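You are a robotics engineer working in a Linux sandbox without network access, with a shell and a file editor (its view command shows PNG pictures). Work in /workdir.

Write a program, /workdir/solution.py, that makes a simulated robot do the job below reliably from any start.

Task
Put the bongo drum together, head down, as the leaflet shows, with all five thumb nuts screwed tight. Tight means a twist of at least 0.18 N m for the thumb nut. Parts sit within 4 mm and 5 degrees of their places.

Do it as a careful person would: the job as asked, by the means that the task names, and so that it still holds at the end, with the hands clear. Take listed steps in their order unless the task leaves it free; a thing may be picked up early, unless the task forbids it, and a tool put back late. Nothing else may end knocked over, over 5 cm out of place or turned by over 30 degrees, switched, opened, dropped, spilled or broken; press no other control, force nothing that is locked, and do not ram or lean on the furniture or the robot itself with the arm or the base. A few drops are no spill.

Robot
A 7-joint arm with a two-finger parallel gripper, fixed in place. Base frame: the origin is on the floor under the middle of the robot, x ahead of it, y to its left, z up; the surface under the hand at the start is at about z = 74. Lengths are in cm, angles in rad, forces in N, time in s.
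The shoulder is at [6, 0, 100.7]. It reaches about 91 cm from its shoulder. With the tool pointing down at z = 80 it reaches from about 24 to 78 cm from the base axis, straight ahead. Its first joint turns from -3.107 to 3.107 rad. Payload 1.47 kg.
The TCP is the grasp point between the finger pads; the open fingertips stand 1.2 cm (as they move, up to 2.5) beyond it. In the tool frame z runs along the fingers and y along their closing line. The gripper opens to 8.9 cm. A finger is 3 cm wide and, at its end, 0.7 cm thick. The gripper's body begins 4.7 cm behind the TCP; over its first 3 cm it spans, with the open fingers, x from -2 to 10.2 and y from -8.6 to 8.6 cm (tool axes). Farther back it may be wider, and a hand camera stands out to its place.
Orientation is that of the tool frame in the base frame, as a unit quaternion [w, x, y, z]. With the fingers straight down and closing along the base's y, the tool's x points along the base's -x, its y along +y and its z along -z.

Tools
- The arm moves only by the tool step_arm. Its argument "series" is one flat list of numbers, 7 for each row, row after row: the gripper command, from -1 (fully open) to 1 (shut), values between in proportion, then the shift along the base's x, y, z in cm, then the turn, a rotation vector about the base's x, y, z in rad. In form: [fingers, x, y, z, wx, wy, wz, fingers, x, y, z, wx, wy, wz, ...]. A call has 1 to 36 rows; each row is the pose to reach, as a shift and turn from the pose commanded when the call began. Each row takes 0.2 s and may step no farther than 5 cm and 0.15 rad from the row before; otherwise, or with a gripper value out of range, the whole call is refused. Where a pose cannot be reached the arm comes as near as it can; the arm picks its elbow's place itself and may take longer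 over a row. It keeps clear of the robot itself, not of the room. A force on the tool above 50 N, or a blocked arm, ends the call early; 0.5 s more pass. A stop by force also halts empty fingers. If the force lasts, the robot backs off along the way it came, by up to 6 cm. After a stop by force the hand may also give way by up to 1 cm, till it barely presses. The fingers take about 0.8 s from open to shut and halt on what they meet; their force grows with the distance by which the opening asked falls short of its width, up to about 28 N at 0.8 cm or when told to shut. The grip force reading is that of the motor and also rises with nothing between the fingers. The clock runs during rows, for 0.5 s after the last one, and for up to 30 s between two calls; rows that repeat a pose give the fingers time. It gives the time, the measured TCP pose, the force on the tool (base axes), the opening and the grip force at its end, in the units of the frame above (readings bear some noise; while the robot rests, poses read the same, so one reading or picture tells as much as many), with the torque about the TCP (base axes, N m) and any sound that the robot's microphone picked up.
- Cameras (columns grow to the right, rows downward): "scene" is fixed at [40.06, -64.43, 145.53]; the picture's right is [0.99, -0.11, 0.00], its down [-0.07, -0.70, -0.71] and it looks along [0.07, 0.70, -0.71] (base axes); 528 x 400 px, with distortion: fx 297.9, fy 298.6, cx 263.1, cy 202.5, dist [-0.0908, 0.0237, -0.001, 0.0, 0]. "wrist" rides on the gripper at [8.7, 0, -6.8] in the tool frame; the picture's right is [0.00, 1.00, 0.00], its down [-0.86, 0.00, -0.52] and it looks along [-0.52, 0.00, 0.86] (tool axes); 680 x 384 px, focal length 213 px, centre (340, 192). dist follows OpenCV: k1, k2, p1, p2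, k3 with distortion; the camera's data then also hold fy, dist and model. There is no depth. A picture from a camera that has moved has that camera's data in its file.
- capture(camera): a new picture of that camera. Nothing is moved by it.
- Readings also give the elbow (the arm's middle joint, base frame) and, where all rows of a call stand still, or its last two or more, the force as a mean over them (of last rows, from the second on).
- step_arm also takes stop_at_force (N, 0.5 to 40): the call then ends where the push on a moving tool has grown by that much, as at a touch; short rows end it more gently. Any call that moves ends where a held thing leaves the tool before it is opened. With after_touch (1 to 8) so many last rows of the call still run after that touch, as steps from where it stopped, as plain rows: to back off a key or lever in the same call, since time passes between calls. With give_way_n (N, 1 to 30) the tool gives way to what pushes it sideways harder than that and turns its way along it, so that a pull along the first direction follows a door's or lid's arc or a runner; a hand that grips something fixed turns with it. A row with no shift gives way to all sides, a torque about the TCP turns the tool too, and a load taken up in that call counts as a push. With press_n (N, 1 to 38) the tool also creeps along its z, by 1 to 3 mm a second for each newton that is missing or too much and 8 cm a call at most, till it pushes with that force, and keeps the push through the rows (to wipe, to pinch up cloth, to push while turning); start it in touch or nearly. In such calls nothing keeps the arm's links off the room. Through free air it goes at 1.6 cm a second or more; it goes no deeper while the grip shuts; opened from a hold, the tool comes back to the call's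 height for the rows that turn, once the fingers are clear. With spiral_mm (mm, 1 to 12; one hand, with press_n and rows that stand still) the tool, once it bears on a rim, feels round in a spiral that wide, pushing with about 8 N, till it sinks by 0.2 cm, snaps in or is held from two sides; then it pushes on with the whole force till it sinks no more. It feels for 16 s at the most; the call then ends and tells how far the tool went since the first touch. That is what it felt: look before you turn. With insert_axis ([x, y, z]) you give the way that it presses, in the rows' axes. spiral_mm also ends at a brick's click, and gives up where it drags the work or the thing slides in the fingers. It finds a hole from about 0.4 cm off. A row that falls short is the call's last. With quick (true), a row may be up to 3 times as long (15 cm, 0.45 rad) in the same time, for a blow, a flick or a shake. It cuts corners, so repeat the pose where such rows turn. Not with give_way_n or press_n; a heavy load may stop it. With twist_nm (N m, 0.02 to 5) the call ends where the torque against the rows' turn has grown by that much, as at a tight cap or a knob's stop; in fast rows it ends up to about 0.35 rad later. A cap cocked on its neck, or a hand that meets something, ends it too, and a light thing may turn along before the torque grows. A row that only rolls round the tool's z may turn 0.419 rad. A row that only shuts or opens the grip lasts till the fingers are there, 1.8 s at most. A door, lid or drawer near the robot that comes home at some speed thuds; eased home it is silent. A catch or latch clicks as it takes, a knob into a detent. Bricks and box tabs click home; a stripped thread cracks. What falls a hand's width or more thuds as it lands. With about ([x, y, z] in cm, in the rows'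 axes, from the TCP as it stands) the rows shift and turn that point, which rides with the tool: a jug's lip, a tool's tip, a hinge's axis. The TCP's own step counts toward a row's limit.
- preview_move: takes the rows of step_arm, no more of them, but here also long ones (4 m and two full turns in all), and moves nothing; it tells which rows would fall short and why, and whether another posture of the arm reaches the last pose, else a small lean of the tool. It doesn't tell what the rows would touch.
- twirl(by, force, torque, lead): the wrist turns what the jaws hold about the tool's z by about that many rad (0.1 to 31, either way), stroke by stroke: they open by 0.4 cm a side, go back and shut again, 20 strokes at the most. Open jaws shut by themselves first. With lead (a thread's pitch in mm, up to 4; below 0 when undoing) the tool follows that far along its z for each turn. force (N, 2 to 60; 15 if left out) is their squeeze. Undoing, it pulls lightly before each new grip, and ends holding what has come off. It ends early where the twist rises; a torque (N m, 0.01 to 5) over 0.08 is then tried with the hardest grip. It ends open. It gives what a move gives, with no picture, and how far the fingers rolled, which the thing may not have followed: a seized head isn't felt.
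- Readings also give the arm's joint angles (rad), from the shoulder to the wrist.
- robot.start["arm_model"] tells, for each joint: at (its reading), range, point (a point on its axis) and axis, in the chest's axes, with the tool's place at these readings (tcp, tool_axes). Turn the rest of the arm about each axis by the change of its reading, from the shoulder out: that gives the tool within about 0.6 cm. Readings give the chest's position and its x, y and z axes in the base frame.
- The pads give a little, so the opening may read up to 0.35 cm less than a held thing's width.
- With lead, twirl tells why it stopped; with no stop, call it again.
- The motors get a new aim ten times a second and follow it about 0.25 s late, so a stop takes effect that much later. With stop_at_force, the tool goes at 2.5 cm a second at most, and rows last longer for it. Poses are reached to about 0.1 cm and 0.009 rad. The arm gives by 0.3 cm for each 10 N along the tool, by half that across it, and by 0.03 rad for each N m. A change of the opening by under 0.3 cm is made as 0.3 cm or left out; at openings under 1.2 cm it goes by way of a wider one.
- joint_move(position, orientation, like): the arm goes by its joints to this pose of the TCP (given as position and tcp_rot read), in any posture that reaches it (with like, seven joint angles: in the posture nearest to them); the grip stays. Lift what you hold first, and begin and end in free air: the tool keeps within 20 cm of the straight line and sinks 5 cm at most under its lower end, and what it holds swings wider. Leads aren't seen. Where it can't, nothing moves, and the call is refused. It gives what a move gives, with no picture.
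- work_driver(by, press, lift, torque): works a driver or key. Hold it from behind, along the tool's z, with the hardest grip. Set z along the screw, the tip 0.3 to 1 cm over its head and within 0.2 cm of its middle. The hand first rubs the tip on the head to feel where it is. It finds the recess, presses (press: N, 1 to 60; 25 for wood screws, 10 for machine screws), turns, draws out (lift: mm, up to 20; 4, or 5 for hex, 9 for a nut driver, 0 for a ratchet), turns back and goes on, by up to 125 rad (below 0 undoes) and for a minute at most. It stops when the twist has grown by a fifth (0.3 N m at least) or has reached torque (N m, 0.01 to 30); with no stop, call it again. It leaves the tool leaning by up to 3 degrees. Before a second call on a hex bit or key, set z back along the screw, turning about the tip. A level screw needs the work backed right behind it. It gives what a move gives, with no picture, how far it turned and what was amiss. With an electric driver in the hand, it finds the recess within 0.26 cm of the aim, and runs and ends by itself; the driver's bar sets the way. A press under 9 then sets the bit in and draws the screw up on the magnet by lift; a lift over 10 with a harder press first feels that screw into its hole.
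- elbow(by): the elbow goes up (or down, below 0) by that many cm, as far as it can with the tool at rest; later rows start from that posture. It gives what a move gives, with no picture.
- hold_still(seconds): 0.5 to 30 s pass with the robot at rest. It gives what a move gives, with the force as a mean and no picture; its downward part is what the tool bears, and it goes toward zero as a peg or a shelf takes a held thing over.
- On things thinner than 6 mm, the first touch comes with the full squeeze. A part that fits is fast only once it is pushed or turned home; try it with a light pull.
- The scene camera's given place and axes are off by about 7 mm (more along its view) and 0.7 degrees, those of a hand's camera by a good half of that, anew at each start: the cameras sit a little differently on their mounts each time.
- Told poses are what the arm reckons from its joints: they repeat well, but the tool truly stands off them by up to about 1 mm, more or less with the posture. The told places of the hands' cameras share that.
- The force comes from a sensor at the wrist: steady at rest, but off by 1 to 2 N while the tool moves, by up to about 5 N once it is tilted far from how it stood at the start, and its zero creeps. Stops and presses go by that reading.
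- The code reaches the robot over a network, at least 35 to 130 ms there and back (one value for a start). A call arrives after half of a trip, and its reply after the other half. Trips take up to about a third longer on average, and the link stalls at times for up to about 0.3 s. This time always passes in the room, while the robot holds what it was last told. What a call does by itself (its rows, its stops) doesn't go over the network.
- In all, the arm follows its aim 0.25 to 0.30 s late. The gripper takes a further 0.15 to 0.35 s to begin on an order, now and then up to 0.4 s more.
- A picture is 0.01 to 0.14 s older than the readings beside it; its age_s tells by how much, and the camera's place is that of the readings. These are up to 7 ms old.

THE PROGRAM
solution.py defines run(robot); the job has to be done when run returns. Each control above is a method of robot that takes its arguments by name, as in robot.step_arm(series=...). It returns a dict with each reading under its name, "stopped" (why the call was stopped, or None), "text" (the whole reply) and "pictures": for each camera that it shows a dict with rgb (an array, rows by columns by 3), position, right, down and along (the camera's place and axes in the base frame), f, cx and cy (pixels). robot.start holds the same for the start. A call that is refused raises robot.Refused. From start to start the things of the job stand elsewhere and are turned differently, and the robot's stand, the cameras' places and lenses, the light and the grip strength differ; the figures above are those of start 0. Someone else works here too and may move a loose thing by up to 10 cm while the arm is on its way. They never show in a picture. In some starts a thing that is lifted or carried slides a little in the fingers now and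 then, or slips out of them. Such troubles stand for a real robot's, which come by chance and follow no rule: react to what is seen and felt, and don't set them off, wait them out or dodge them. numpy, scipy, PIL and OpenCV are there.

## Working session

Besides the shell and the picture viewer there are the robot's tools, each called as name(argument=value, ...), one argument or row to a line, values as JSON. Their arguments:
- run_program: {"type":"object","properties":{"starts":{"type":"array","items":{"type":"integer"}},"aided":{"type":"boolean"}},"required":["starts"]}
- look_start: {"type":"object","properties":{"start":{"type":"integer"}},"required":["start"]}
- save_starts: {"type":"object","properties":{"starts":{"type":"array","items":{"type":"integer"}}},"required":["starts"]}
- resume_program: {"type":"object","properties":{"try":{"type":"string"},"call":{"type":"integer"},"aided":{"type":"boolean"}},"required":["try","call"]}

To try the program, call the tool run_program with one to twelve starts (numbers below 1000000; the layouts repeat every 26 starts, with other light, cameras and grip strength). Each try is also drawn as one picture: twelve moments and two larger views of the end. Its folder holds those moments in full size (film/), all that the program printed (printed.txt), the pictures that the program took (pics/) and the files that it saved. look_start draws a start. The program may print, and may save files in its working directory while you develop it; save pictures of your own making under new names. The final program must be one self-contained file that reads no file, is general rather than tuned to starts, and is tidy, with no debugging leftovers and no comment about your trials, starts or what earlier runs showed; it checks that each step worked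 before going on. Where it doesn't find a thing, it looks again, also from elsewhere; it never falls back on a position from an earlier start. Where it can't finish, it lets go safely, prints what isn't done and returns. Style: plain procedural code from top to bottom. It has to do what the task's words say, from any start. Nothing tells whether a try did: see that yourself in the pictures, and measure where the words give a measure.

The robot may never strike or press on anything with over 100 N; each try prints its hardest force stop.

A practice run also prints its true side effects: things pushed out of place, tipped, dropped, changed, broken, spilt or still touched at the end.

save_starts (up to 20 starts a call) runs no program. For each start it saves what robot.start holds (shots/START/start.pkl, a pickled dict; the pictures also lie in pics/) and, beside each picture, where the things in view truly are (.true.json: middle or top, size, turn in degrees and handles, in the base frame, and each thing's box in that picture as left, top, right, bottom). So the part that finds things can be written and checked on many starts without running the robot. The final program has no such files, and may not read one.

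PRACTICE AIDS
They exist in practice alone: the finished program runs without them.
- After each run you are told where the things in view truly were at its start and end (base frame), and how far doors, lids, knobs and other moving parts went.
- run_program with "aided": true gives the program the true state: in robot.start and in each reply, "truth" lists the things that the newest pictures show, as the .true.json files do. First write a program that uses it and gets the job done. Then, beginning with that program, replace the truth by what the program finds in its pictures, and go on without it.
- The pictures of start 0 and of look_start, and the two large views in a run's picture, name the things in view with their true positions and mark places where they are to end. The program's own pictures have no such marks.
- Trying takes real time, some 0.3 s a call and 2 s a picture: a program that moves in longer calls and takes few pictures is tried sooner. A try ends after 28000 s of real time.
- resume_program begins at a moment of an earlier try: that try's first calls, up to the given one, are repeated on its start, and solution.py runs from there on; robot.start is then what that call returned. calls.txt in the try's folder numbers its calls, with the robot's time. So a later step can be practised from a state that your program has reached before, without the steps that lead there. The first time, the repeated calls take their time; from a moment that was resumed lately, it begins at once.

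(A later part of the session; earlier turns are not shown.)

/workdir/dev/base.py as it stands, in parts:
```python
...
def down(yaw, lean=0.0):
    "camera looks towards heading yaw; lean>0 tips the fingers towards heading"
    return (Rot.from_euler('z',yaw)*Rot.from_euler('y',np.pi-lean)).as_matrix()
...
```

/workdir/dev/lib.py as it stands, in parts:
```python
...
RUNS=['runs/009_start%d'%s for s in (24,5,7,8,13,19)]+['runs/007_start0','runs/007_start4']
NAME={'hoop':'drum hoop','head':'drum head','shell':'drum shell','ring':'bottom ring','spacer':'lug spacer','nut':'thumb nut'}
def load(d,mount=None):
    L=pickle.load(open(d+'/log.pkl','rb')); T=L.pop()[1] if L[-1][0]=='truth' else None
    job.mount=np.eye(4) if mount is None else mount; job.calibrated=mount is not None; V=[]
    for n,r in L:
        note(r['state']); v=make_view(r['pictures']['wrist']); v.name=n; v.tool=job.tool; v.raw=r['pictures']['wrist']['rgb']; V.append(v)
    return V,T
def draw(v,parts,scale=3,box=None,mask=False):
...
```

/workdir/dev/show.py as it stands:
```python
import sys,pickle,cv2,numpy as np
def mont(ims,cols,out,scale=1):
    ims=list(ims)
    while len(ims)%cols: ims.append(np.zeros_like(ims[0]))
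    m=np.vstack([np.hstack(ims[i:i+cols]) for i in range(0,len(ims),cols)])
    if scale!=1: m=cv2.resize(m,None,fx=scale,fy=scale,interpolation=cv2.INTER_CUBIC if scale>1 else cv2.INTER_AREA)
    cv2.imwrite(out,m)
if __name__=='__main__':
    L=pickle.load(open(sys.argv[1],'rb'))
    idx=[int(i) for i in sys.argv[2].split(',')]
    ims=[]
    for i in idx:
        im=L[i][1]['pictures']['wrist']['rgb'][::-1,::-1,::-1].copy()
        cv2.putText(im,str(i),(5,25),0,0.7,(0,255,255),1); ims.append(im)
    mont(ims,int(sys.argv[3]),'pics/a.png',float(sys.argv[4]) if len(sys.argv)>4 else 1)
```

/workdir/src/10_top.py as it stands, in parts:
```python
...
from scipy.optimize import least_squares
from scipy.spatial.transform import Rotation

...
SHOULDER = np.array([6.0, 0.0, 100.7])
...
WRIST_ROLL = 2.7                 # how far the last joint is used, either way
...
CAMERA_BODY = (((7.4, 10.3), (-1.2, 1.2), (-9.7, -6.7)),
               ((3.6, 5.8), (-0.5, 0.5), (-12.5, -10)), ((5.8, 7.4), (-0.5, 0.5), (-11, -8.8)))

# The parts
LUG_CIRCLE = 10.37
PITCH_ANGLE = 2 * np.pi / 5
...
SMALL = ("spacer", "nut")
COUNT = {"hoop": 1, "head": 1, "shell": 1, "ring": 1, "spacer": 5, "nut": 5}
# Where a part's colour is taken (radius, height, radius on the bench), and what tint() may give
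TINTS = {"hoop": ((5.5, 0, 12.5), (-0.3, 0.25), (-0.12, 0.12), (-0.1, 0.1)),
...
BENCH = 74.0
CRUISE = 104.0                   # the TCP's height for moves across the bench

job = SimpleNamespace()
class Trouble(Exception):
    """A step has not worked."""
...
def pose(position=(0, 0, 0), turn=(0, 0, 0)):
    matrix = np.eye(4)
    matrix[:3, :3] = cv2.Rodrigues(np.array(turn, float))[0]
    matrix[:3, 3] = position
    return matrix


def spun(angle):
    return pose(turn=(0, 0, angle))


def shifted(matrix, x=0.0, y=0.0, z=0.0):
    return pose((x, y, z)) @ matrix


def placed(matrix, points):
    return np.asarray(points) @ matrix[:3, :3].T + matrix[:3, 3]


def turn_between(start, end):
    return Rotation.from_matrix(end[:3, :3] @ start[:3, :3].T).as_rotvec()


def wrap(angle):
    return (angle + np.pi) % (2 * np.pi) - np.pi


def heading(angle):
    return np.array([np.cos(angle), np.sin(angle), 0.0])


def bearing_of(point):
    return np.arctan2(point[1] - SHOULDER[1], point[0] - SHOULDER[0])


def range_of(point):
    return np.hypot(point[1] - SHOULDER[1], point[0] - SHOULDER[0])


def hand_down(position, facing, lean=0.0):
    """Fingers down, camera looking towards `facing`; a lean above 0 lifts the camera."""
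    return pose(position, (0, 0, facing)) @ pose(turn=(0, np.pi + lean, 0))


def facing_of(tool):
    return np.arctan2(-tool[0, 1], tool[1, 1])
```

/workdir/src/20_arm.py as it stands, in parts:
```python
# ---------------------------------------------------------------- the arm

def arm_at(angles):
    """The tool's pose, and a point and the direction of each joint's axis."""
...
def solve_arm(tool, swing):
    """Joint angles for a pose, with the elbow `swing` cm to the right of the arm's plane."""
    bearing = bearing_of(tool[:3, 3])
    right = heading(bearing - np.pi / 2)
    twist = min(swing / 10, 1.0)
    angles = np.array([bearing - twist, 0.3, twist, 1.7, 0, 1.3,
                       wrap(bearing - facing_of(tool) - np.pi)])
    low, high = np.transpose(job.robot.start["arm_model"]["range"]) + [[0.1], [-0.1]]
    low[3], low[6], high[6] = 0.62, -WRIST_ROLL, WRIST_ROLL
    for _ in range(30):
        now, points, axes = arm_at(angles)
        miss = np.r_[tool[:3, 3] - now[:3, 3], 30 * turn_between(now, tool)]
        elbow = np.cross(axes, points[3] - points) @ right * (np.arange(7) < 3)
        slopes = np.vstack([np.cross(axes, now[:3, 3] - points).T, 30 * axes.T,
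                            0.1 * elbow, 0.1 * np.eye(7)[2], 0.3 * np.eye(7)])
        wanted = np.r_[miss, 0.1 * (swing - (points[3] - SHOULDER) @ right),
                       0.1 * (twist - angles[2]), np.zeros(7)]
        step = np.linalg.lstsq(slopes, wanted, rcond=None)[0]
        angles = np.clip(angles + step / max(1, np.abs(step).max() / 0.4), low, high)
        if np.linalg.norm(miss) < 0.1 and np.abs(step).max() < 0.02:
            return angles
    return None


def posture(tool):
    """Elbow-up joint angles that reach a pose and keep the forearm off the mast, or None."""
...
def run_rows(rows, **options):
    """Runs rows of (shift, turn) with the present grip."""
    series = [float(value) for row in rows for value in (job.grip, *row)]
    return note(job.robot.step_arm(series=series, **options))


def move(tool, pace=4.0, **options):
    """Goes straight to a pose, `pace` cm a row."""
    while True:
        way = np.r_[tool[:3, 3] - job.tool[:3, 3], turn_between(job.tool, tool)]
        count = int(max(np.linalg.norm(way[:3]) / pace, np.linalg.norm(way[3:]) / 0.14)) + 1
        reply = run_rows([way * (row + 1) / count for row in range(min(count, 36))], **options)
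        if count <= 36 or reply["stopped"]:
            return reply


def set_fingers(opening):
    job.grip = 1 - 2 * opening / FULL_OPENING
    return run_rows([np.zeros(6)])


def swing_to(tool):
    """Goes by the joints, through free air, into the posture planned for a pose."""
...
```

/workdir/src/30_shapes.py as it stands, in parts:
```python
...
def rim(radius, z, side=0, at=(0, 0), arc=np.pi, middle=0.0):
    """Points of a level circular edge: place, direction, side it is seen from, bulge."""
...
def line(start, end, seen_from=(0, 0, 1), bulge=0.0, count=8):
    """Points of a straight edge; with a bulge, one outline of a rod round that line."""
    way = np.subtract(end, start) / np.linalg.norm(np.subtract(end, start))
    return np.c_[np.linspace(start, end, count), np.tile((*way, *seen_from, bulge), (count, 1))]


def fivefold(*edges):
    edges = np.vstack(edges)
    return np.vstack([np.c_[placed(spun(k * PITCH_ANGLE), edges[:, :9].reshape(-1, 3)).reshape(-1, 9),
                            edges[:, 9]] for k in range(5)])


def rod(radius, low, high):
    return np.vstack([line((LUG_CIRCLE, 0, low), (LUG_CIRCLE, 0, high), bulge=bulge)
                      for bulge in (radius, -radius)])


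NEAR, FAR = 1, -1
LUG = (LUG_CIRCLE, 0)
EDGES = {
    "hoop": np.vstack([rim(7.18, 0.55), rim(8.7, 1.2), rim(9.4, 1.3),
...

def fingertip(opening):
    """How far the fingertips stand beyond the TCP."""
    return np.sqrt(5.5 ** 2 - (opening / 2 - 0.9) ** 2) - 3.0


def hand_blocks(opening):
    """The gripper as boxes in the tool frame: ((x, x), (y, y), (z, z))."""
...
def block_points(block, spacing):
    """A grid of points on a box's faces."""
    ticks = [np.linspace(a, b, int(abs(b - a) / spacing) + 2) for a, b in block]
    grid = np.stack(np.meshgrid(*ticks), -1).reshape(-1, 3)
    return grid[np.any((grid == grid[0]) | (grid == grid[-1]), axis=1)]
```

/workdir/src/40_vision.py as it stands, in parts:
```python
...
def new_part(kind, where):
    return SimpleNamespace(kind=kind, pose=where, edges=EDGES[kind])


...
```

```bash
cd /workdir && python - <<'EOF'
s=open('src/30_shapes.py').read()
a=s.index('EDGES = {'); b=s.index('def fingertip')
s=s[:a]+'''STUDS = fivefold(rod(0.39, 13.8, 16.3))
EDGES = {
    "hoop": np.vstack([rim(7.2, 0.6), rim(9.41, 1.32), STUDS, fivefold(rod(0.7, 9.0, 13.0))]),
    "head": np.vstack([rim(8.52, 1.9), rim(8.48, 0.05, NEAR), rim(7.82, 0.37, FAR)]),
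    "shell": np.vstack([rim(6.3, 12.5), rim(5.47, 12.5), rim(7.71, 0.1, NEAR)]),
    "ring": np.vstack([rim(5.5, 1.8), fivefold(
        rim(7.2, 1.8, arc=0.48, middle=np.pi / 5), rim(1.2, 1.8, at=LUG, arc=2.2),
        rim(0.47, 1.8, at=LUG), line((7.4, 0.78, 1.8), (9.2, 0.78, 1.8), count=4),
        line((7.4, -0.78, 1.8), (9.2, -0.78, 1.8), count=4))]),
    "spacer": np.vstack([rim(1.01, 0.9), rim(1.0, 0, NEAR), rim(0.44, 0.85)]),
    "nut": np.vstack([rim(1.365, 1.5), rim(1.35, 0.4, NEAR), rim(0.38, 1.5)]),
}


'''+s[b:]
open('src/30_shapes.py','w').write(s)
s=open('src/10_top.py').read().replace("LUG_CIRCLE = 10.37","LUG_CIRCLE = 10.4"); open('src/10_top.py','w').write(s)
EOF
cat > dev/lay.py <<'EOF'
import json,cv2,numpy as np,sys
sys.path.insert(0,'dev'); from show import mont
def things(s): return json.load(open(f'shots/{s}/pics/000_scene.true.json'))['things']
if __name__=='__main__':
  ims=[]; k=2.0
  for s in range(26):
    T=things(s); lf=min([t for t in T if t['name']=='leaflet'],key=lambda t:np.linalg.norm(np.subtract(t['centre'],[t for t in T if t['name']=='drum hoop'][0]['centre'])))
    a=np.radians(lf['yaw']); R=np.array([[np.cos(a),np.sin(a)],[-np.sin(a),np.cos(a)]]); h=[t for t in T if t['name']=='drum hoop'][0]['centre'][:2]
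    P=lambda p:tuple(int(v) for v in (np.array([150,75])+k*(R@(np.array(p[:2])-h))*[1,-1]))
    im=np.full((210,310,3),255,np.uint8); cv2.circle(im,P((6,0)),int(71*k),(200,200,200)); cv2.circle(im,P((6,0)),int(19*k),(200,200,200));cv2.circle(im,P((6,0)),4,(0,0,0),-1)
    for t in T:
        r={'drum hoop':11.1,'drum head':8.5,'drum shell':7.8,'bottom ring':11.6,'lug spacer':1,'thumb nut':1.4}.get(t['name'])
        if r: cv2.circle(im,P(t['centre']),int(r*k),{'drum hoop':(255,0,0),'drum head':(0,200,200),'drum shell':(0,0,200),'bottom ring':(0,0,0),'lug spacer':(0,160,0),'thumb nut':(0,128,255)}[t['name']],-1 if r<2 else 2)
        else:
            b=np.radians(t['yaw']); Q=np.array([[np.cos(b),-np.sin(b)],[np.sin(b),np.cos(b)]])
            cv2.polylines(im,[np.array([P(t['centre'][:2]+Q@(np.array(c)*t['size'][:2]/2)) for c in((1,1),(1,-1),(-1,-1),(-1,1))])],True,(200,0,200))
    cv2.putText(im,str(s),(3,205),0,0.5,(0,0,0)); cv2.rectangle(im,(0,0),(309,209),(0,0,0)); ims.append(im)
  mont(ims,6,'pics/a.png')
EOF
python dev/lay.py
```

```text
Traceback (most recent call last):
  File "/workdir/dev/lay.py", line 7, in <module>
    T=things(s); lf=min([t for t in T if t['name']=='leaflet'],key=lambda t:np.linalg.norm(np.subtract(t['centre'],[t for t in T if t['name']=='drum hoop'][0]['centre'])))
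                    ~~~^^^^^^^^^^^^^^^^^^^^^^^^^^^^^^^^^^^^^^^^^^^^^^^^^^^^^^^^^^^^^^^^^^^^^^^^^^^^^^^^^^^^^^^^^^^^^^^^^^^^^^^^^^^^^^^^^^^^^^^^^^^^^^^^^^^^^^^^^^^^^^^^^^^^
ValueError: min() iterable argument is empty
```

View /workdir/pics/a.png

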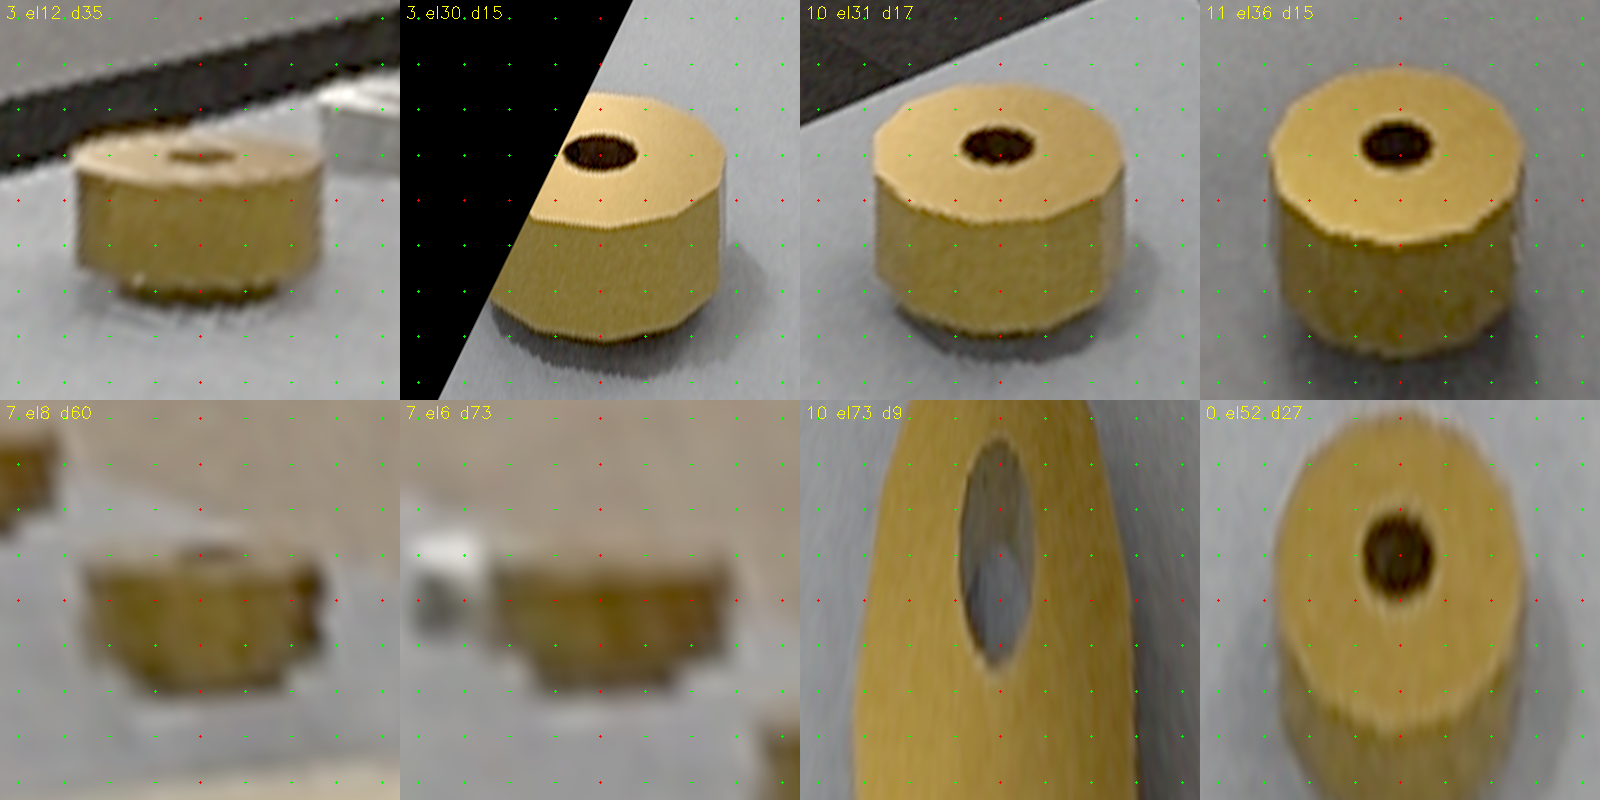

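```bash
cd /workdir && python - <<'EOF'
s=open('dev/lay.py').read()
s=s.replace("def things(s): return json.load(open(f'shots/{s}/pics/000_scene.true.json'))['things']","""def things(s):
    T=json.load(open(f'shots/{s}/pics/000_scene.true.json'))['things']
    return T+[t for t in json.load(open(f'shots/{s}/pics/000_wrist.true.json'))['things'] if not any(t['centre']==u['centre'] for u in T)]""")
s=s.replace("lf=min([t for t in T if t['name']=='leaflet'],key=lambda t:np.linalg.norm(np.subtract(t['centre'],[t for t in T if t['name']=='drum hoop'][0]['centre'])))","lf=([t for t in T if 'leaflet' in t['name']]+[{'yaw':0}])[0]")
open('dev/lay.py','w').write(s)
EOF
python dev/lay.py; python -c "
import sys; sys.path.insert(0,'dev')
from lay import *
for s in range(26): print(s,[(t['name'],t['size'],t['yaw']) for t in things(s) if not any(k in t['name'] for k in('drum','ring','spacer','nut'))][:3])"
```

```text
0 []
1 []
2 []
3 []
4 []
5 [('leaflet', [42.0, 19.3, 26.5], 0.0)]
6 []
7 [('leaflet', [42.0, 19.3, 26.5], -5.0)]
8 []
9 []
10 []
11 []
12 []
13 []
14 []
15 []
16 []
17 []
18 []
19 []
20 []
21 [('leaflet', [42.0, 19.3, 26.5], -97.0)]
22 []
23 [('leaflet', [42.0, 19.3, 26.5], -6.0)]
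24 []
25 []
```

View /workdir/pics/a.png

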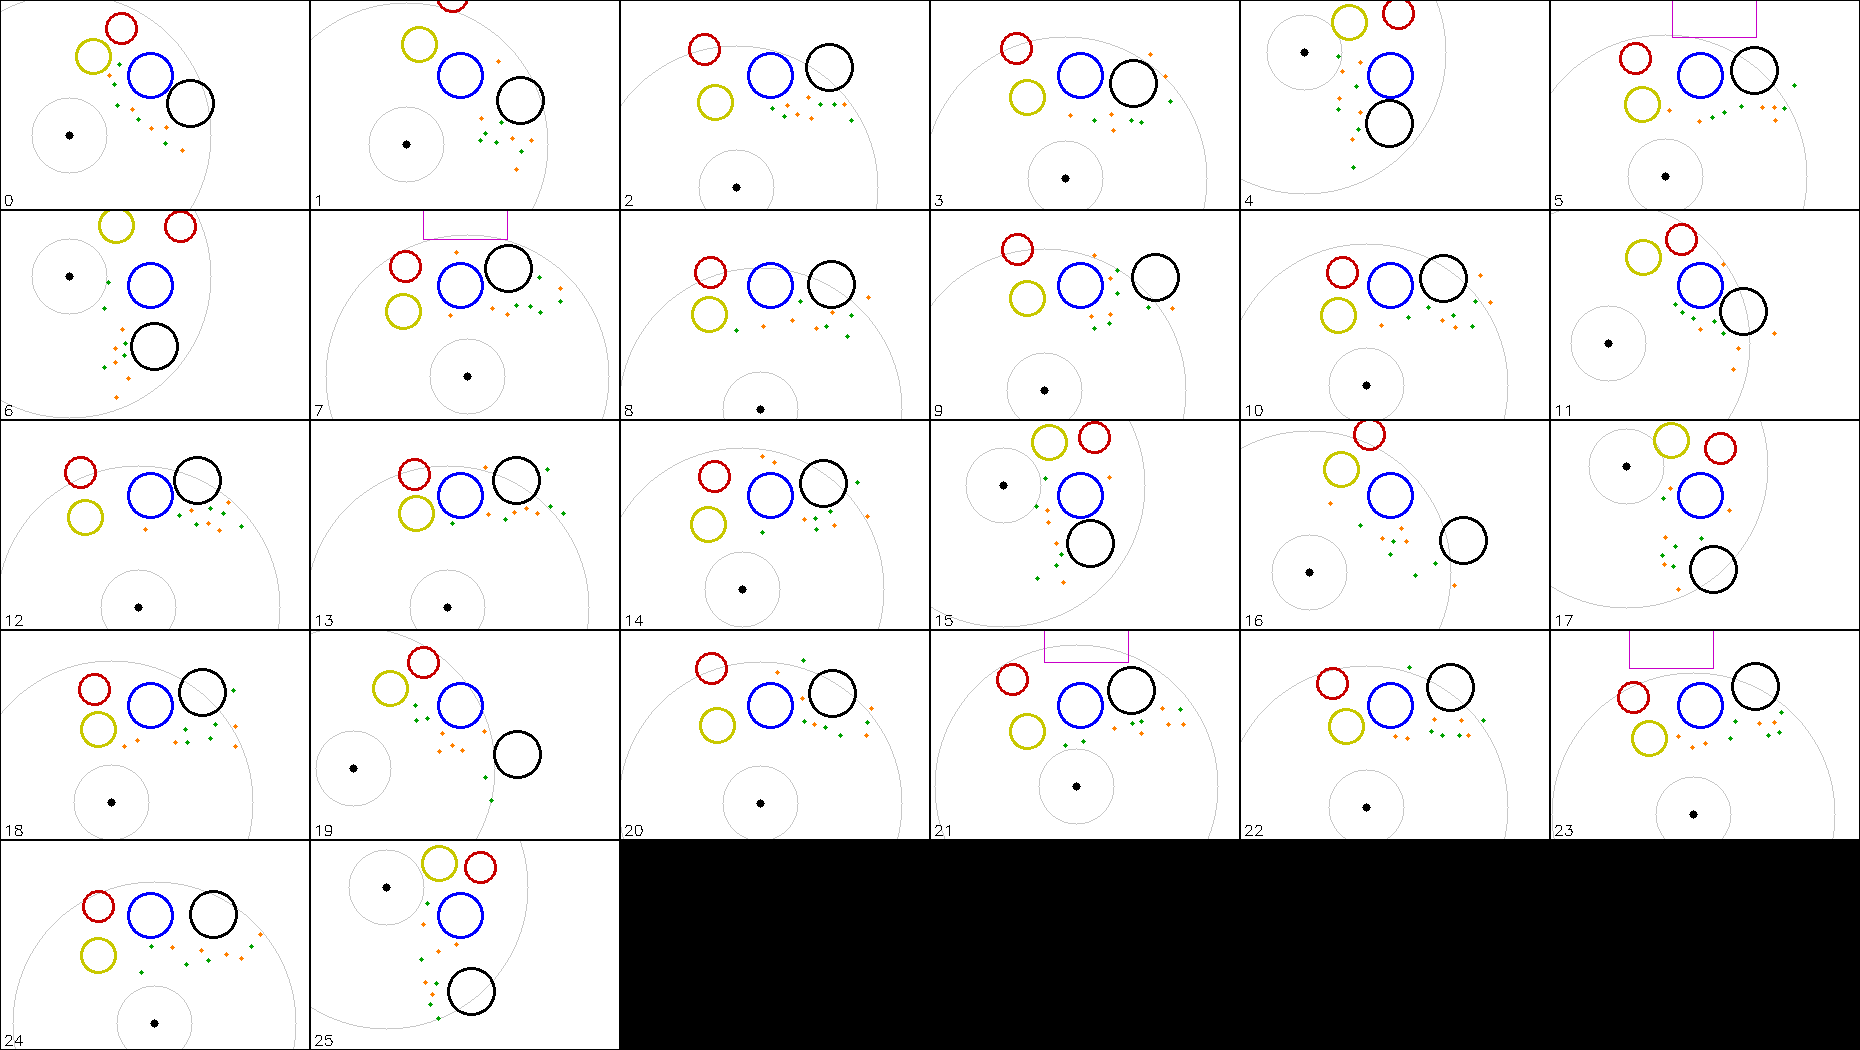

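```bash
cd /workdir && cat > dev/t8.py <<'EOF'
from lib import *
OUT=pickle.load(open('dev/OUT.pkl','rb')); LEVEL=(2,2,0,0,0,0.2)
def fingers(w):
    t=fingertip(w); E=[]
    for s in(-1,1):
        y=s*w/2; sf=(1,0,-1)
        E+=[line((-1.2,y,t),(1.2,y,t),sf,count=12),line((-1.5,y,t-0.3),(-1.5,y,t-2.6),sf,count=12),line((1.5,y+s*.12,t),(1.5,y+s*.5,t),sf,count=6)]
    return np.vstack(E)
ims=[]
for mode in ('all','hoop'):
  R=[]
  for d in RUNS:
    V,T=load(d,OUT[d][0]); P=[new_part(*p) for p in OUT[d][1]]; H=[v for v in V if v.name=='hoop']
    fit(P,V if mode=='all' else H,LEVEL,calibrate=True,reaches=(2,1.5,1.5,1.5)); r=[]
    for v in H:
        v.open[:]=1; p=SimpleNamespace(edges=fingers(8.89),pose=v.tool.copy()); fit([p],[v],(.5,.5,.5,0,0,0),reaches=(5,4,3,2,1.5)); r.append((np.linalg.inv(v.tool)@p.pose)[:3,3])
    if mode=='all' and len(ims)<2: ims.append(draw(v,[p],5,(1500,400)))
    R.append(np.median(r,0)); print(mode,d,np.r_[job.mount[:3,3],100*turn_between(np.eye(4),job.mount)],R[-1],np.std(r,0))
  print(np.mean(R,0),np.std(R,0))
mont(ims,1,'pics/a.png')
EOF
python dev/t8.py
```

```text
all runs/009_start24 [ 0.403 -0.136 -0.472 -0.401 -0.543  0.383] [ 0.016  0.053 -0.145] [0.044 0.036 0.012]
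all runs/009_start5 [-0.243  0.206 -0.896 -0.359 -0.023 -0.101] [ 0.062  0.04  -0.197] [0.037 0.012 0.01 ]
all runs/009_start7 [ 0.388  0.501 -0.09   0.34   0.222 -0.411] [ 0.098  0.017 -0.188] [0.026 0.021 0.006]
all runs/009_start8 [-0.119 -0.125 -0.234  0.393  1.484 -0.081] [ 0.092  0.027 -0.267] [0.026 0.048 0.035]
all runs/009_start13 [ 0.837  0.308 -0.287 -0.25  -0.217  0.291] [ 0.075  0.021 -0.223] [0.026 0.01  0.008]
all runs/009_start19 [-0.27  -0.255 -0.376 -0.08   0.562  0.547] [ 0.073  0.054 -0.22 ] [0.015 0.011 0.031]
all runs/007_start0 [-0.252  0.092 -0.017 -1.118  0.706  0.315] [ 0.045  0.019 -0.226] [0.033 0.013 0.02 ]
all runs/007_start4 [-0.206  0.074 -0.226 -0.368  0.991 -0.225] [ 0.047  0.042 -0.185] [0.01  0.018 0.025]
[ 0.064  0.034 -0.207] [0.025 0.014 0.034]
hoop runs/009_start24 [ 0.404 -0.166 -0.434 -0.465 -0.541  0.338] [ 0.019  0.056 -0.104] [0.045 0.036 0.012]
hoop runs/009_start5 [-0.25   0.257 -0.882 -0.201  0.002 -0.248] [ 0.022  0.043 -0.195] [0.036 0.012 0.01 ]
hoop runs/009_start7 [ 0.423  0.53  -0.068  0.466  0.091 -0.416] [ 0.071  0.036 -0.175] [0.026 0.021 0.006]
hoop runs/009_start8 [-0.131 -0.091 -0.208  0.526  1.586 -0.386] [ 0.054  0.043 -0.251] [0.023 0.049 0.034]
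hoop runs/009_start13 [ 0.846  0.305 -0.248 -0.195 -0.247  0.244] [ 0.056  0.028 -0.182] [0.026 0.008 0.007]
hoop runs/009_start19 [-0.274 -0.215 -0.382  0.023  0.48   0.793] [ 0.048  0.028 -0.237] [0.014 0.012 0.032]
hoop runs/007_start0 [-0.25   0.115 -0.044 -1.079  0.697  0.324] [ 0.042  0.019 -0.257] [0.033 0.013 0.02 ]
hoop runs/007_start4 [-0.263  0.097 -0.199 -0.297  1.179 -0.58 ] [ 0.02   0.025 -0.168] [0.009 0.018 0.025]
[ 0.042  0.035 -0.196] [0.018 0.011 0.048]
```

View /workdir/pics/a.png

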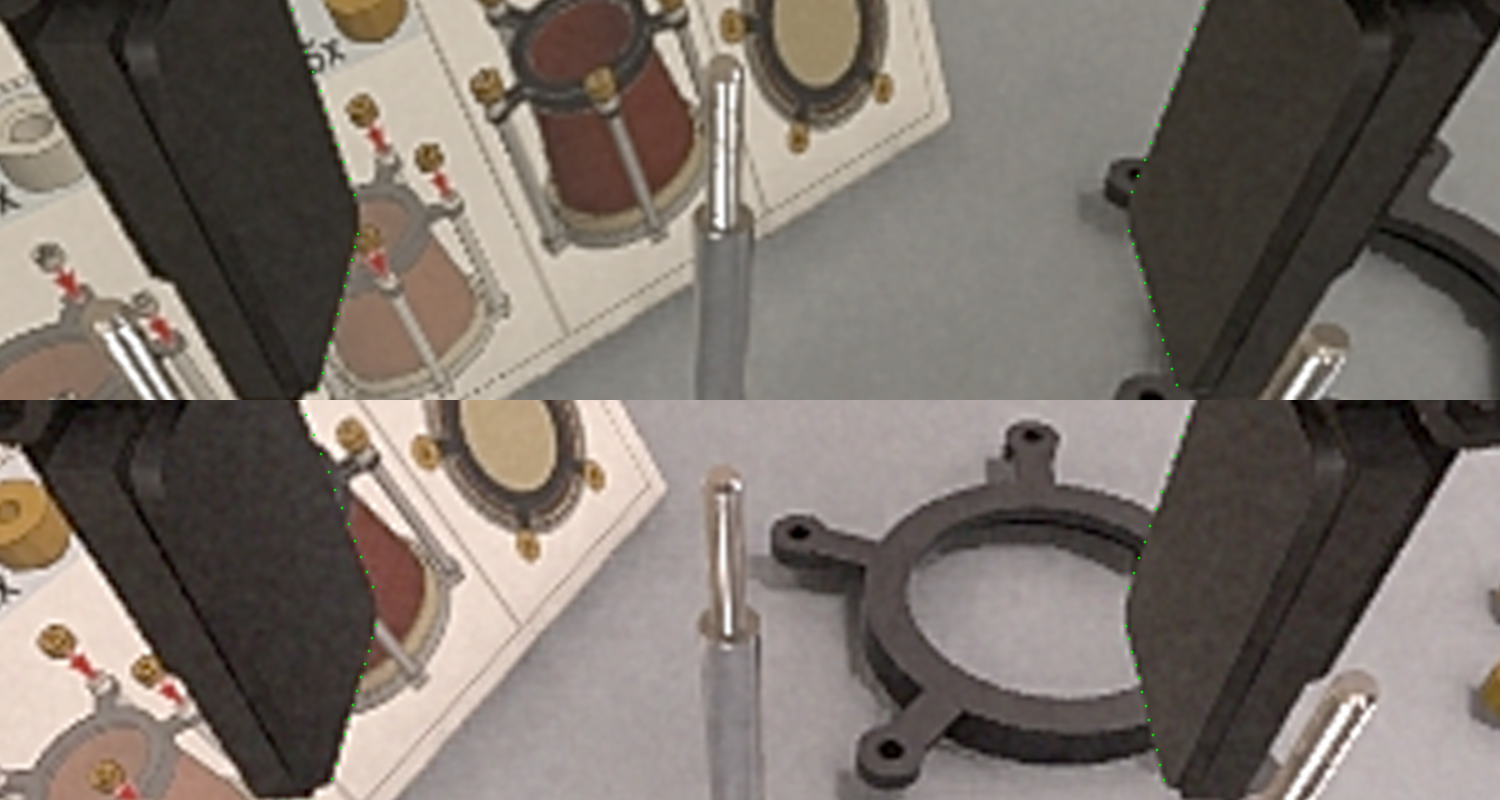

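```bash
cd /workdir && python - <<'EOF'
s=open('src/10_top.py').read()
s=s.replace("from scipy.spatial.transform","from scipy.spatial import ConvexHull\nfrom scipy.spatial.transform")
s=s.replace('''
# The parts''','''WRIST_BODY = (((-5, 5), (-5, 5), (-27, -15)),)

# The parts''',1)
s=s.replace('''# Where a part's colour''','''STUD_TIP = 16.8
SEAT = {"head": 0.6, "shell": 0.95, "ring": 12.45, "spacer": 14.25, "nut": 15.15}   # over the bench
# Where a part is taken: radius, height of the fingertips, thickness, slope of the wall, opening before
GRIPS = {"hoop": (LUG_CIRCLE, 11.2, 1.4, 0, 3.6), "head": (8.17, 0.7, 0.7, 0, 3.0),
         "shell": (6.1, 9.7, 0.85, 0.1, 3.4), "ring": (6.35, 0.2, 1.7, 0, 4.0),
         "spacer": (0, 0.1, 2.0, 0, 3.8), "nut": (0, 0.25, 2.7, 0, 4.4)}
LEANS = {"hoop": (0,), "head": (0.14,)}
# Where a part's colour''',1)
s=s.replace("CRUISE = 104.0                   # the TCP's height for moves across the bench\n","""CRUISE = 104.0                   # the TCP's height for moves by the joints
OVER = 96.0                      # the TCP's height for straight moves across the drum
STUD_REACH = 68.2                # how far from the shoulder the upright hand can work on a stud
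""")
s=s.replace('''

# ---------------------------------------------------------------- the arm''','')
s+='''

def roll_of(tool):
    """About where the last joint stands at this pose."""
    return wrap(bearing_of(tool[:3, 3]) - facing_of(tool) - np.pi)


def polar(distance, bearing, z):
    return SHOULDER * (1, 1, 0) + distance * heading(bearing) + (0, 0, z)
'''
open('src/10_top.py','w').write(s)
s=open('src/20_arm.py').read()
s=s.replace("""1.7, 0, 1.3,
                       wrap(bearing - facing_of(tool) - np.pi)])""","1.7, 0, 1.3, roll_of(tool)])")
s=s.replace("low[3], low[6], high[6] = 0.62, -WRIST_ROLL, WRIST_ROLL","low[3], high[3], low[6], high[6] = 0.62, 2.48, -WRIST_ROLL, WRIST_ROLL")
a=s.index('def move('); b=s.index('def set_fingers')
s=s[:a]+'''def way_to(goal, about, count):
    """Poses along which the point `about` of the tool goes straight, and the wrist doesn't wind up."""
    swing = bearing_of(goal[:3, 3]) - bearing_of(job.tool[:3, 3]) - roll_of(goal) + roll_of(job.tool)
    if np.linalg.norm(turn_between(job.tool, goal)) < 0.4:
        swing = 0.0
    tilt = turn_between(job.tool, spun(-swing) @ goal)
    start, end = placed(job.tool, about), placed(goal, about)
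    poses = []
    for share in np.arange(1, count + 1) / count:
        tool = spun(share * swing) @ pose(turn=share * tilt) @ job.tool
        tool[:3, 3] = start + share * (end - start) - tool[:3, :3] @ about
        poses.append(tool)
    return poses


def move(goal, pace=4.0, about=(0, 0, 0), **options):
    """Goes straight to a pose, at most `pace` cm a row, and comes to rest there."""
    poses = [job.tool] + way_to(goal, about, 12)
    stride = max(max(np.linalg.norm(b[:3, 3] - a[:3, 3]) / pace, np.linalg.norm(turn_between(a, b)) / 0.13)
                 for a, b in zip(poses, poses[1:]))
    poses = way_to(goal, about, int(12 * stride) + 1) + [goal]
    for first in range(0, len(poses), 20):
        reply = run_rows([np.r_[tool[:3, 3] - job.tool[:3, 3], turn_between(job.tool, tool)]
                          for tool in poses[first:first + 20]], **options)
        if reply["stopped"]:
            break
    return reply


def travel(goal, **options):
    """Moves through free air, and checks that the tool got there in the planned posture."""
    reply = move(goal, **options)
    if reply["stopped"] and np.linalg.norm(job.force) > 8:
        raise Trouble("the hand met something")
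    angles = posture(goal)
    if angles is not None and goal[2, 3] >= OVER - 2 and np.abs(angles - reply["joint angles"]).max() > 0.35:
        swing_to(goal)
    if np.linalg.norm(goal[:3, 3] - job.tool[:3, 3]) > 1.0:
        raise Trouble("the hand didn't get to its place")


'''+s[b:]
open('src/20_arm.py','w').write(s)
s=open('src/30_shapes.py').read()
s=s.replace('''

def fingertip''','''LUGS = [LUG_CIRCLE * heading(k * PITCH_ANGLE)[:2] for k in range(5)]
# What the hand must keep off, as upright tubes: x, y, inner radius, outer radius, top
SOLIDS = {
    "hoop": [(0, 0, 7.2, 9.4, 0.6), (0, 0, 8.65, 9.4, 1.3)] + [
        (*lug, 0, radius, top) for lug in LUGS for radius, top in ((1.1, 1.3), (0.7, 13.3), (0.4, STUD_TIP))],
    "head": [(0, 0, 0, 8.5, 0.4), (0, 0, 7.8, 8.5, 1.9)],
    "shell": [(0, 0, 5.45, 6.4, 12.5), (0, 0, 5.8, 7.2, 9.5), (0, 0, 6.5, 7.9, 5.5)],
    "ring": [(0, 0, 5.5, 7.2, 1.8)] + [(*lug * out, 0, 1.2, 1.8) for lug in LUGS for out in (0.8, 1)],
    "spacer": [(0, 0, 0, 1.0, 0.9)],
    "nut": [(0, 0, 0, 1.4, 1.5)],
}
RADIUS = {"hoop": 11.3, "head": 8.5, "shell": 7.9, "ring": 11.6, "spacer": 1.0, "nut": 1.4}


def fingertip''',1)
open('src/30_shapes.py','w').write(s)
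EOF
cat > src/50_plan.py <<'EOF'


# ---------------------------------------------------------------- planning

def everything(but=None):
    return [part for part in [job.hoop] + job.fitted + job.loose if part is not but]


def clearance(points, parts):
    """The least distance from the points to the parts, which count as reaching down to the bench."""
    least = 10.0
    for part in parts:
        x, y, inner, outer, top = np.transpose(SOLIDS[part.kind])
        local = placed(np.linalg.inv(part.pose), points)
        local = local[(local[:, 2] < top.max() + 4) & (np.hypot(*local.T[:2]) < RADIUS[part.kind] + 4)]
        radius = np.hypot(local[:, :1] - x, local[:, 1:2] - y)
        aside = np.maximum(np.maximum(inner - radius, radius - outer), 0)
        least = np.min(np.hypot(aside, np.maximum(local[:, 2:] - top, 0)), initial=least)
    return least


def beyond_job(points):
    """How far each point lies outside the area that the job's parts take up."""
    return np.max(points[:, :2] @ job.area[:, :2].T + job.area[:, 2], axis=1)


def within_reach(tool):
    """The pose itself, or one moved towards the arm's middle range till it can be reached."""
    inward = heading(bearing_of(tool[:3, 3])) * np.sign(45 - range_of(tool[:3, 3]))
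    for distance in range(0, 24, 2):
        if posture(shifted(tool, *distance * inward)) is not None:
            return shifted(tool, *distance * inward)
    return None


def choose(tools, opening, obstacles, lift):
    """The best of some poses: reached also `lift` cm higher, the hand well clear of everything."""
    hand = np.vstack([block_points(block, 0.7) for block in hand_blocks(opening) + list(CAMERA_BODY)]
                     + [block_points(block, 1.5) for block in WRIST_BODY])
    costs = {}
    for index, tool in enumerate(tools):
        points = placed(tool, hand)
        gap = clearance(points, obstacles) if abs(roll_of(tool)) < WRIST_ROLL - 0.2 else 0
        if gap > 0.2:
            straying = np.max(beyond_job(points) - 0.45 * (points[:, 2] - BENCH))
            costs[index] = (1 / min(gap, 3) + 0.2 * max(straying, 0) + 0.03 * roll_of(tool) ** 2
                            + 0.004 * abs(range_of(tool[:3, 3]) - 45))
    for tool in (tools[index] for index in sorted(costs, key=costs.get)):
        near = shifted(tool, z=lift)
        if posture(tool) is None or posture(near) is None:
            continue
        above = within_reach(shifted(near, z=max(OVER - near[2, 3], 0)))
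        if above is not None and all(
                clearance(placed(near, hand) + share * (above - near)[:3, 3], obstacles) > 0.2
                for share in (0.2, 0.4, 0.6, 0.8)):
            return tool, above
    return None


def grip_on(kind, azimuth, side, lean):
    """A tool pose in the part's frame, with the fingers closing along a radius."""
    radius, height, thickness, slope, _ = GRIPS[kind]
    corner = min(lean / 0.4, 1.5) if kind in SMALL else 0.0
    spot = pose((radius, 0, height + (1.5 - corner) * np.sin(lean)), (0, -slope, 0))
    return (spun(azimuth) @ spot @ hand_down((0, 0, 0), side * np.pi / 2, lean)
            @ pose((corner, 0, -fingertip(thickness))))


def plan_grip(part):
    """A grip on a part, as upright as its place allows, and the pose from which to come down."""
    if part.kind in SMALL:
        ways = [(azimuth, 1) for azimuth in np.arange(0, 2 * np.pi, 0.13)]
    elif part.kind == "hoop":
        nearest = min(range(5), key=lambda k: range_of(placed(part.pose, (*LUGS[k], 0))))
        ways = [(nearest * PITCH_ANGLE, side) for side in np.arange(0, 4, 0.25)]
    else:
        step = PITCH_ANGLE if part.kind == "ring" else PITCH_ANGLE / 4
        ways = [(azimuth, side) for azimuth in np.arange(step / 2, 2 * np.pi, step) for side in (-1, 1)]
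    for lean in LEANS.get(part.kind, np.arange(0, 0.9, 0.1)):
        grips = [part.pose @ grip_on(part.kind, azimuth, side, lean) for azimuth, side in ways]
        plan = choose(grips, GRIPS[part.kind][4], everything(but=part), 4.0)
        if plan:
            return plan
    raise Trouble(f"no way to take the {part.kind}")


def seat_of(kind, lug=None):
    """Where a part belongs, in the hoop's frame."""
    return pose((*(LUGS[lug] if kind in SMALL else (0, 0)), SEAT[kind]))


def plan_seating(part, seat):
    """The turn about its own axis with which the held part is best brought to its seat."""
    step = {"head": 0.025, "ring": PITCH_ANGLE}.get(part.kind, 0.13)
    seats = [seat @ spun(angle) for angle in np.arange(0, 2 * np.pi - 0.01, step)]
    tools = [job.hoop.pose @ one @ np.linalg.inv(job.hold) for one in seats]
    plan = choose(tools, GRIPS[part.kind][2] + 1.2, [job.hoop], STUD_TIP + 1.3 - seat[2, 3])
    if plan is None:
        raise Trouble(f"no way to bring the {part.kind} to its seat")
    return np.linalg.inv(job.hoop.pose) @ plan[0] @ job.hold
EOF
cat > dev/t9.py <<'EOF'
from lib import *
from lay import things
def setup(s):
    job.robot=SimpleNamespace(start=pickle.load(open(f'shots/{s}/start.pkl','rb'))); P=[]
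    for kind in NAME:
        for t in things(s):
            if t['name']==NAME[kind]:
                a=np.radians(t['yaw']+90); off={'hoop':.85,'ring':1.03}.get(kind,0)
                P.append(new_part(kind,pose((*(t['centre'][:2]-off*heading(a)[:2]),BENCH),(0,0,a))))
    job.hoop=P[0]; job.loose=P[1:]; job.fitted=[]
    job.area=ConvexHull(np.vstack([placed(p.pose,rim(RADIUS[p.kind],0)[:,:3])[:,:2] for p in P]+[SHOULDER[:2]])).equations
if __name__=='__main__':
  for s in map(int,sys.argv[1:]):
    setup(s); out=[]; t0=time.time()
    far=max(range_of(placed(job.hoop.pose,(*l,0))) for l in LUGS)
    if far>STUD_REACH:
        plan_grip(job.hoop); job.hoop.pose=shifted(job.hoop.pose,*(-(far-STUD_REACH)*heading(bearing_of(job.hoop.pose[:3,3])))); out.append('drag %.1f'%(far-STUD_REACH))
    lug=0
    for p in list(job.loose):
        try:
            g,a=plan_grip(p); lean=np.arcsin(g[2,0]); hand=np.vstack([block_points(b,.5) for b in hand_blocks(GRIPS[p.kind][4])+list(CAMERA_BODY)])
            gap=clearance(placed(g,hand),everything(but=p)); job.hold=np.linalg.inv(g)@p.pose
            if p.kind in SMALL: job.hold=np.linalg.inv(grip_on(p.kind,0,1,0))
            seat=plan_seating(p,seat_of(p.kind,lug%5)); t=job.hoop.pose@seat@np.linalg.inv(job.hold)
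            hand=np.vstack([block_points(b,.5) for b in hand_blocks(GRIPS[p.kind][2]+1.2)+list(CAMERA_BODY)])
            if p.kind in SMALL:
                lug+=1
                if lean>.01 or gap<2: out.append(f'{p.kind[0]}:r{range_of(p.pose[:3,3]):.0f},l{lean:.1f},g{gap:.1f}')
            else: out.append(f'{p.kind}:l{lean:.1f},g{gap:.1f},{clearance(placed(t,hand),[job.hoop]):.2f}')
            p.pose=job.hoop.pose@seat
        except Trouble as e: out.append('FAIL '+str(e)+' r%.0f'%range_of(p.pose[:3,3]))
    print(s,' '.join(out),'%.0fs'%(time.time()-t0),flush=True)
EOF
(python dev/t9.py 0 1 2 3 4 5 6 7 8 9 10 11 12 > /tmp/a.txt &  python dev/t9.py 13 14 15 16 17 18 19 20 21 22 23 24 25 > /tmp/b.txt; wait); cat /tmp/a.txt /tmp/b.txt
```

```text
0 FAIL no way to bring the head to its seat r41 shell:l-0.0,g10.0,3.42 ring:l-0.0,g3.9,3.92 s:r35,l0.3,g1.9 s:r34,l0.4,g2.6 FAIL no way to take the spacer r29 s:r44,l-0.0,g2.0 n:r36,l0.3,g2.1 n:r34,l0.4,g3.8 15s
1 FAIL no way to bring the head to its seat r51 shell:l0.3,g10.0,2.68 ring:l-0.0,g10.0,3.92 s:r40,l0.1,g2.2 s:r37,l0.2,g3.5 FAIL no way to bring the spacer to its seat r58 FAIL no way to bring the nut to its seat r40 FAIL no way to bring the nut to its seat r56 FAIL no way to bring the nut to its seat r62 FAIL no way to bring the nut to its seat r62 FAIL no way to bring the nut to its seat r53 10s
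2 FAIL no way to bring the head to its seat r44 shell:l-0.0,g10.0,3.07 ring:l-0.0,g10.0,3.92 n:r48,l-0.0,g1.2 3s
3 FAIL no way to bring the head to its seat r45 shell:l-0.0,g10.0,3.46 ring:l-0.0,g8.5,3.92 FAIL no way to take the spacer r32 n:r34,l0.4,g5.5 n:r40,l0.1,g4.5 n:r75,l0.2,g10.0 FAIL no way to take the nut r31 15s
4 FAIL no way to take the head r27 shell:l-0.0,g10.0,3.47 ring:l-0.0,g3.9,3.92 FAIL no way to take the spacer r31 FAIL no way to take the spacer r17 FAIL no way to bring the spacer to its seat r63 FAIL no way to take the spacer r33 FAIL no way to bring the spacer to its seat r47 FAIL no way to take the nut r29 FAIL no way to take the nut r29 FAIL no way to bring the nut to its seat r41 FAIL no way to bring the nut to its seat r50 FAIL no way to take the nut r21 31s
5 FAIL no way to bring the head to its seat r38 shell:l-0.0,g10.0,3.15 ring:l-0.0,g10.0,3.92 s:r38,l0.2,g3.0 s:r79,l0.3,g10.0 FAIL no way to take the nut r33 n:r65,l-0.0,g1.6 FAIL no way to take the nut r33 13s
6 FAIL no way to bring the head to its seat r35 shell:l-0.0,g10.0,3.46 ring:l-0.0,g10.0,3.92 FAIL no way to take the spacer r24 FAIL no way to take the spacer r20 s:r48,l-0.0,g1.5 FAIL no way to bring the spacer to its seat r49 FAIL no way to bring the spacer to its seat r44 FAIL no way to bring the nut to its seat r49 FAIL no way to bring the nut to its seat r37 FAIL no way to bring the nut to its seat r59 FAIL no way to bring the nut to its seat r65 FAIL no way to bring the nut to its seat r43 17s
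7 FAIL no way to bring the head to its seat r46 shell:l-0.0,g10.0,3.33 ring:l-0.0,g4.9,3.92 FAIL no way to bring the spacer to its seat r48 FAIL no way to bring the spacer to its seat r61 FAIL no way to bring the spacer to its seat r47 n:r63,l-0.0,g0.9 n:r36,l0.3,g3.1 FAIL no way to take the nut r32 n:r37,l0.2,g10.0 8s
8 drag 3.6 FAIL no way to bring the head to its seat r54 shell:l-0.0,g10.0,3.31 ring:l-0.0,g10.0,3.92 s:r57,l-0.0,g0.9 n:r78,l0.3,g10.0 n:r41,l-0.0,g1.7 4s
9 FAIL no way to bring the head to its seat r47 shell:l-0.0,g10.0,3.42 ring:l0.3,g10.0,2.87 s:r40,l0.1,g3.3 n:r72,l0.1,g1.7 n:r44,l-0.0,g0.8 n:r65,l0.1,g0.8 n:r76,l0.2,g10.0 6s
10 FAIL no way to bring the head to its seat r38 shell:l-0.0,g10.0,2.97 ring:l-0.0,g10.0,3.92 s:r40,l0.1,g3.6 s:r56,l-0.0,g1.5 FAIL no way to take the nut r31 n:r75,l0.2,g10.0 n:r79,l0.4,g10.0 10s
11 FAIL no way to bring the head to its seat r46 shell:l-0.0,g3.8,3.15 ring:l-0.0,g3.1,3.92 s:r44,l-0.0,g0.4 s:r39,l0.2,g1.1 s:r40,l0.2,g0.3 n:r83,l0.5,g10.0 n:r70,l-0.0,g0.3 6s
12 FAIL no way to bring the head to its seat r52 shell:l-0.0,g10.0,3.47 ring:l-0.0,g10.0,3.92 n:r39,l0.1,g1.1 3s
13 FAIL no way to bring the head to its seat r49 shell:l-0.0,g5.4,3.24 ring:l-0.0,g10.0,3.92 s:r75,l0.2,g3.1 s:r72,l0.1,g10.0 s:r42,l-0.0,g0.4 s:r85,l0.7,g10.0 n:r72,l0.1,g4.0 8s
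14 FAIL no way to bring the head to its seat r37 shell:l-0.0,g10.0,3.07 ring:l-0.0,g3.1,3.92 FAIL no way to take the spacer r30 s:r51,l-0.0,g1.5 s:r79,l0.3,g10.0 n:r66,l-0.0,g1.2 n:r72,l0.1,g10.0 9s
15 FAIL no way to bring the head to its seat r32 shell:l-0.0,g10.0,3.23 ring:l-0.0,g4.5,3.92 FAIL no way to take the spacer r19 FAIL no way to take the spacer r21 FAIL no way to bring the spacer to its seat r50 FAIL no way to bring the nut to its seat r53 FAIL no way to take the nut r25 FAIL no way to bring the nut to its seat r39 FAIL no way to take the nut r29 FAIL no way to bring the nut to its seat r57 22s
16 FAIL no way to bring the head to its seat r54 shell:l0.2,g10.0,2.93 ring:l0.2,g10.0,3.34 s:r34,l0.4,g3.4 n:r36,l0.3,g4.5 n:r40,l0.1,g5.0 n:r73,l0.1,g10.0 10s
17 FAIL no way to take the head r26 shell:l-0.0,g10.0,3.15 ring:l-0.0,g10.0,3.92 FAIL no way to bring the spacer to its seat r52 FAIL no way to take the spacer r24 FAIL no way to bring the spacer to its seat r48 FAIL no way to bring the nut to its seat r67 FAIL no way to take the nut r25 FAIL no way to bring the nut to its seat r56 FAIL no way to bring the nut to its seat r41 FAIL no way to bring the nut to its seat r52 13s
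18 FAIL no way to bring the head to its seat r37 shell:l-0.0,g10.0,3.46 ring:l-0.0,g10.0,3.92 s:r83,l0.5,g10.0 n:r34,l0.5,g1.7 FAIL no way to take the nut r29 n:r73,l0.1,g10.0 12s
19 drag 2.9 FAIL no way to bring the head to its seat r44 shell:l-0.0,g10.0,3.47 ring:l0.3,g10.0,2.87 FAIL no way to take the spacer r45 s:r40,l0.1,g1.5 n:r51,l-0.0,g1.4 n:r48,l0.5,g0.6 4s
20 FAIL no way to bring the head to its seat r44 shell:l-0.0,g10.0,3.15 ring:l-0.0,g3.5,3.92 s:r75,l0.2,g10.0 n:r66,l-0.0,g1.9 n:r73,l0.1,g10.0 n:r57,l-0.0,g1.1 3s
21 FAIL no way to bring the head to its seat r37 shell:l-0.0,g10.0,3.47 ring:l-0.0,g4.6,3.92 s:r46,l-0.0,g1.6 FAIL no way to take the spacer r21 FAIL no way to take the spacer r23 FAIL no way to bring the spacer to its seat r65 FAIL no way to bring the nut to its seat r56 FAIL no way to bring the nut to its seat r42 FAIL no way to bring the nut to its seat r35 FAIL no way to bring the nut to its seat r62 FAIL no way to bring the nut to its seat r58 15s
22 FAIL no way to bring the head to its seat r41 shell:l-0.0,g10.0,3.15 ring:l-0.0,g10.0,3.92 s:r73,l0.1,g8.3 s:r73,l0.1,g5.6 s:r50,l-0.0,g1.6 n:r38,l0.4,g0.3 n:r40,l0.1,g0.8 5s
23 FAIL no way to bring the head to its seat r44 shell:l-0.0,g10.0,3.47 ring:l-0.0,g10.0,3.92 s:r59,l-0.0,g1.4 n:r39,l0.1,g1.6 n:r34,l0.4,g2.3 n:r36,l0.3,g2.5 7s
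24 FAIL no way to bring the head to its seat r44 shell:l-0.0,g6.1,3.47 ring:l-0.0,g10.0,3.92 FAIL no way to take the spacer r26 s:r38,l0.4,g0.2 s:r34,l0.5,g4.5 n:r39,l0.1,g5.0 11s
25 FAIL no way to take the head r29 shell:l-0.0,g10.0,3.15 ring:l-0.0,g10.0,3.92 FAIL no way to take the spacer r22 s:r40,l0.1,g10.0 FAIL no way to bring the spacer to its seat r54 FAIL no way to bring the spacer to its seat r70 FAIL no way to bring the nut to its seat r45 FAIL no way to bring the nut to its seat r41 FAIL no way to bring the nut to its seat r51 FAIL no way to take the nut r26 FAIL no way to bring the nut to its seat r58 12s
```

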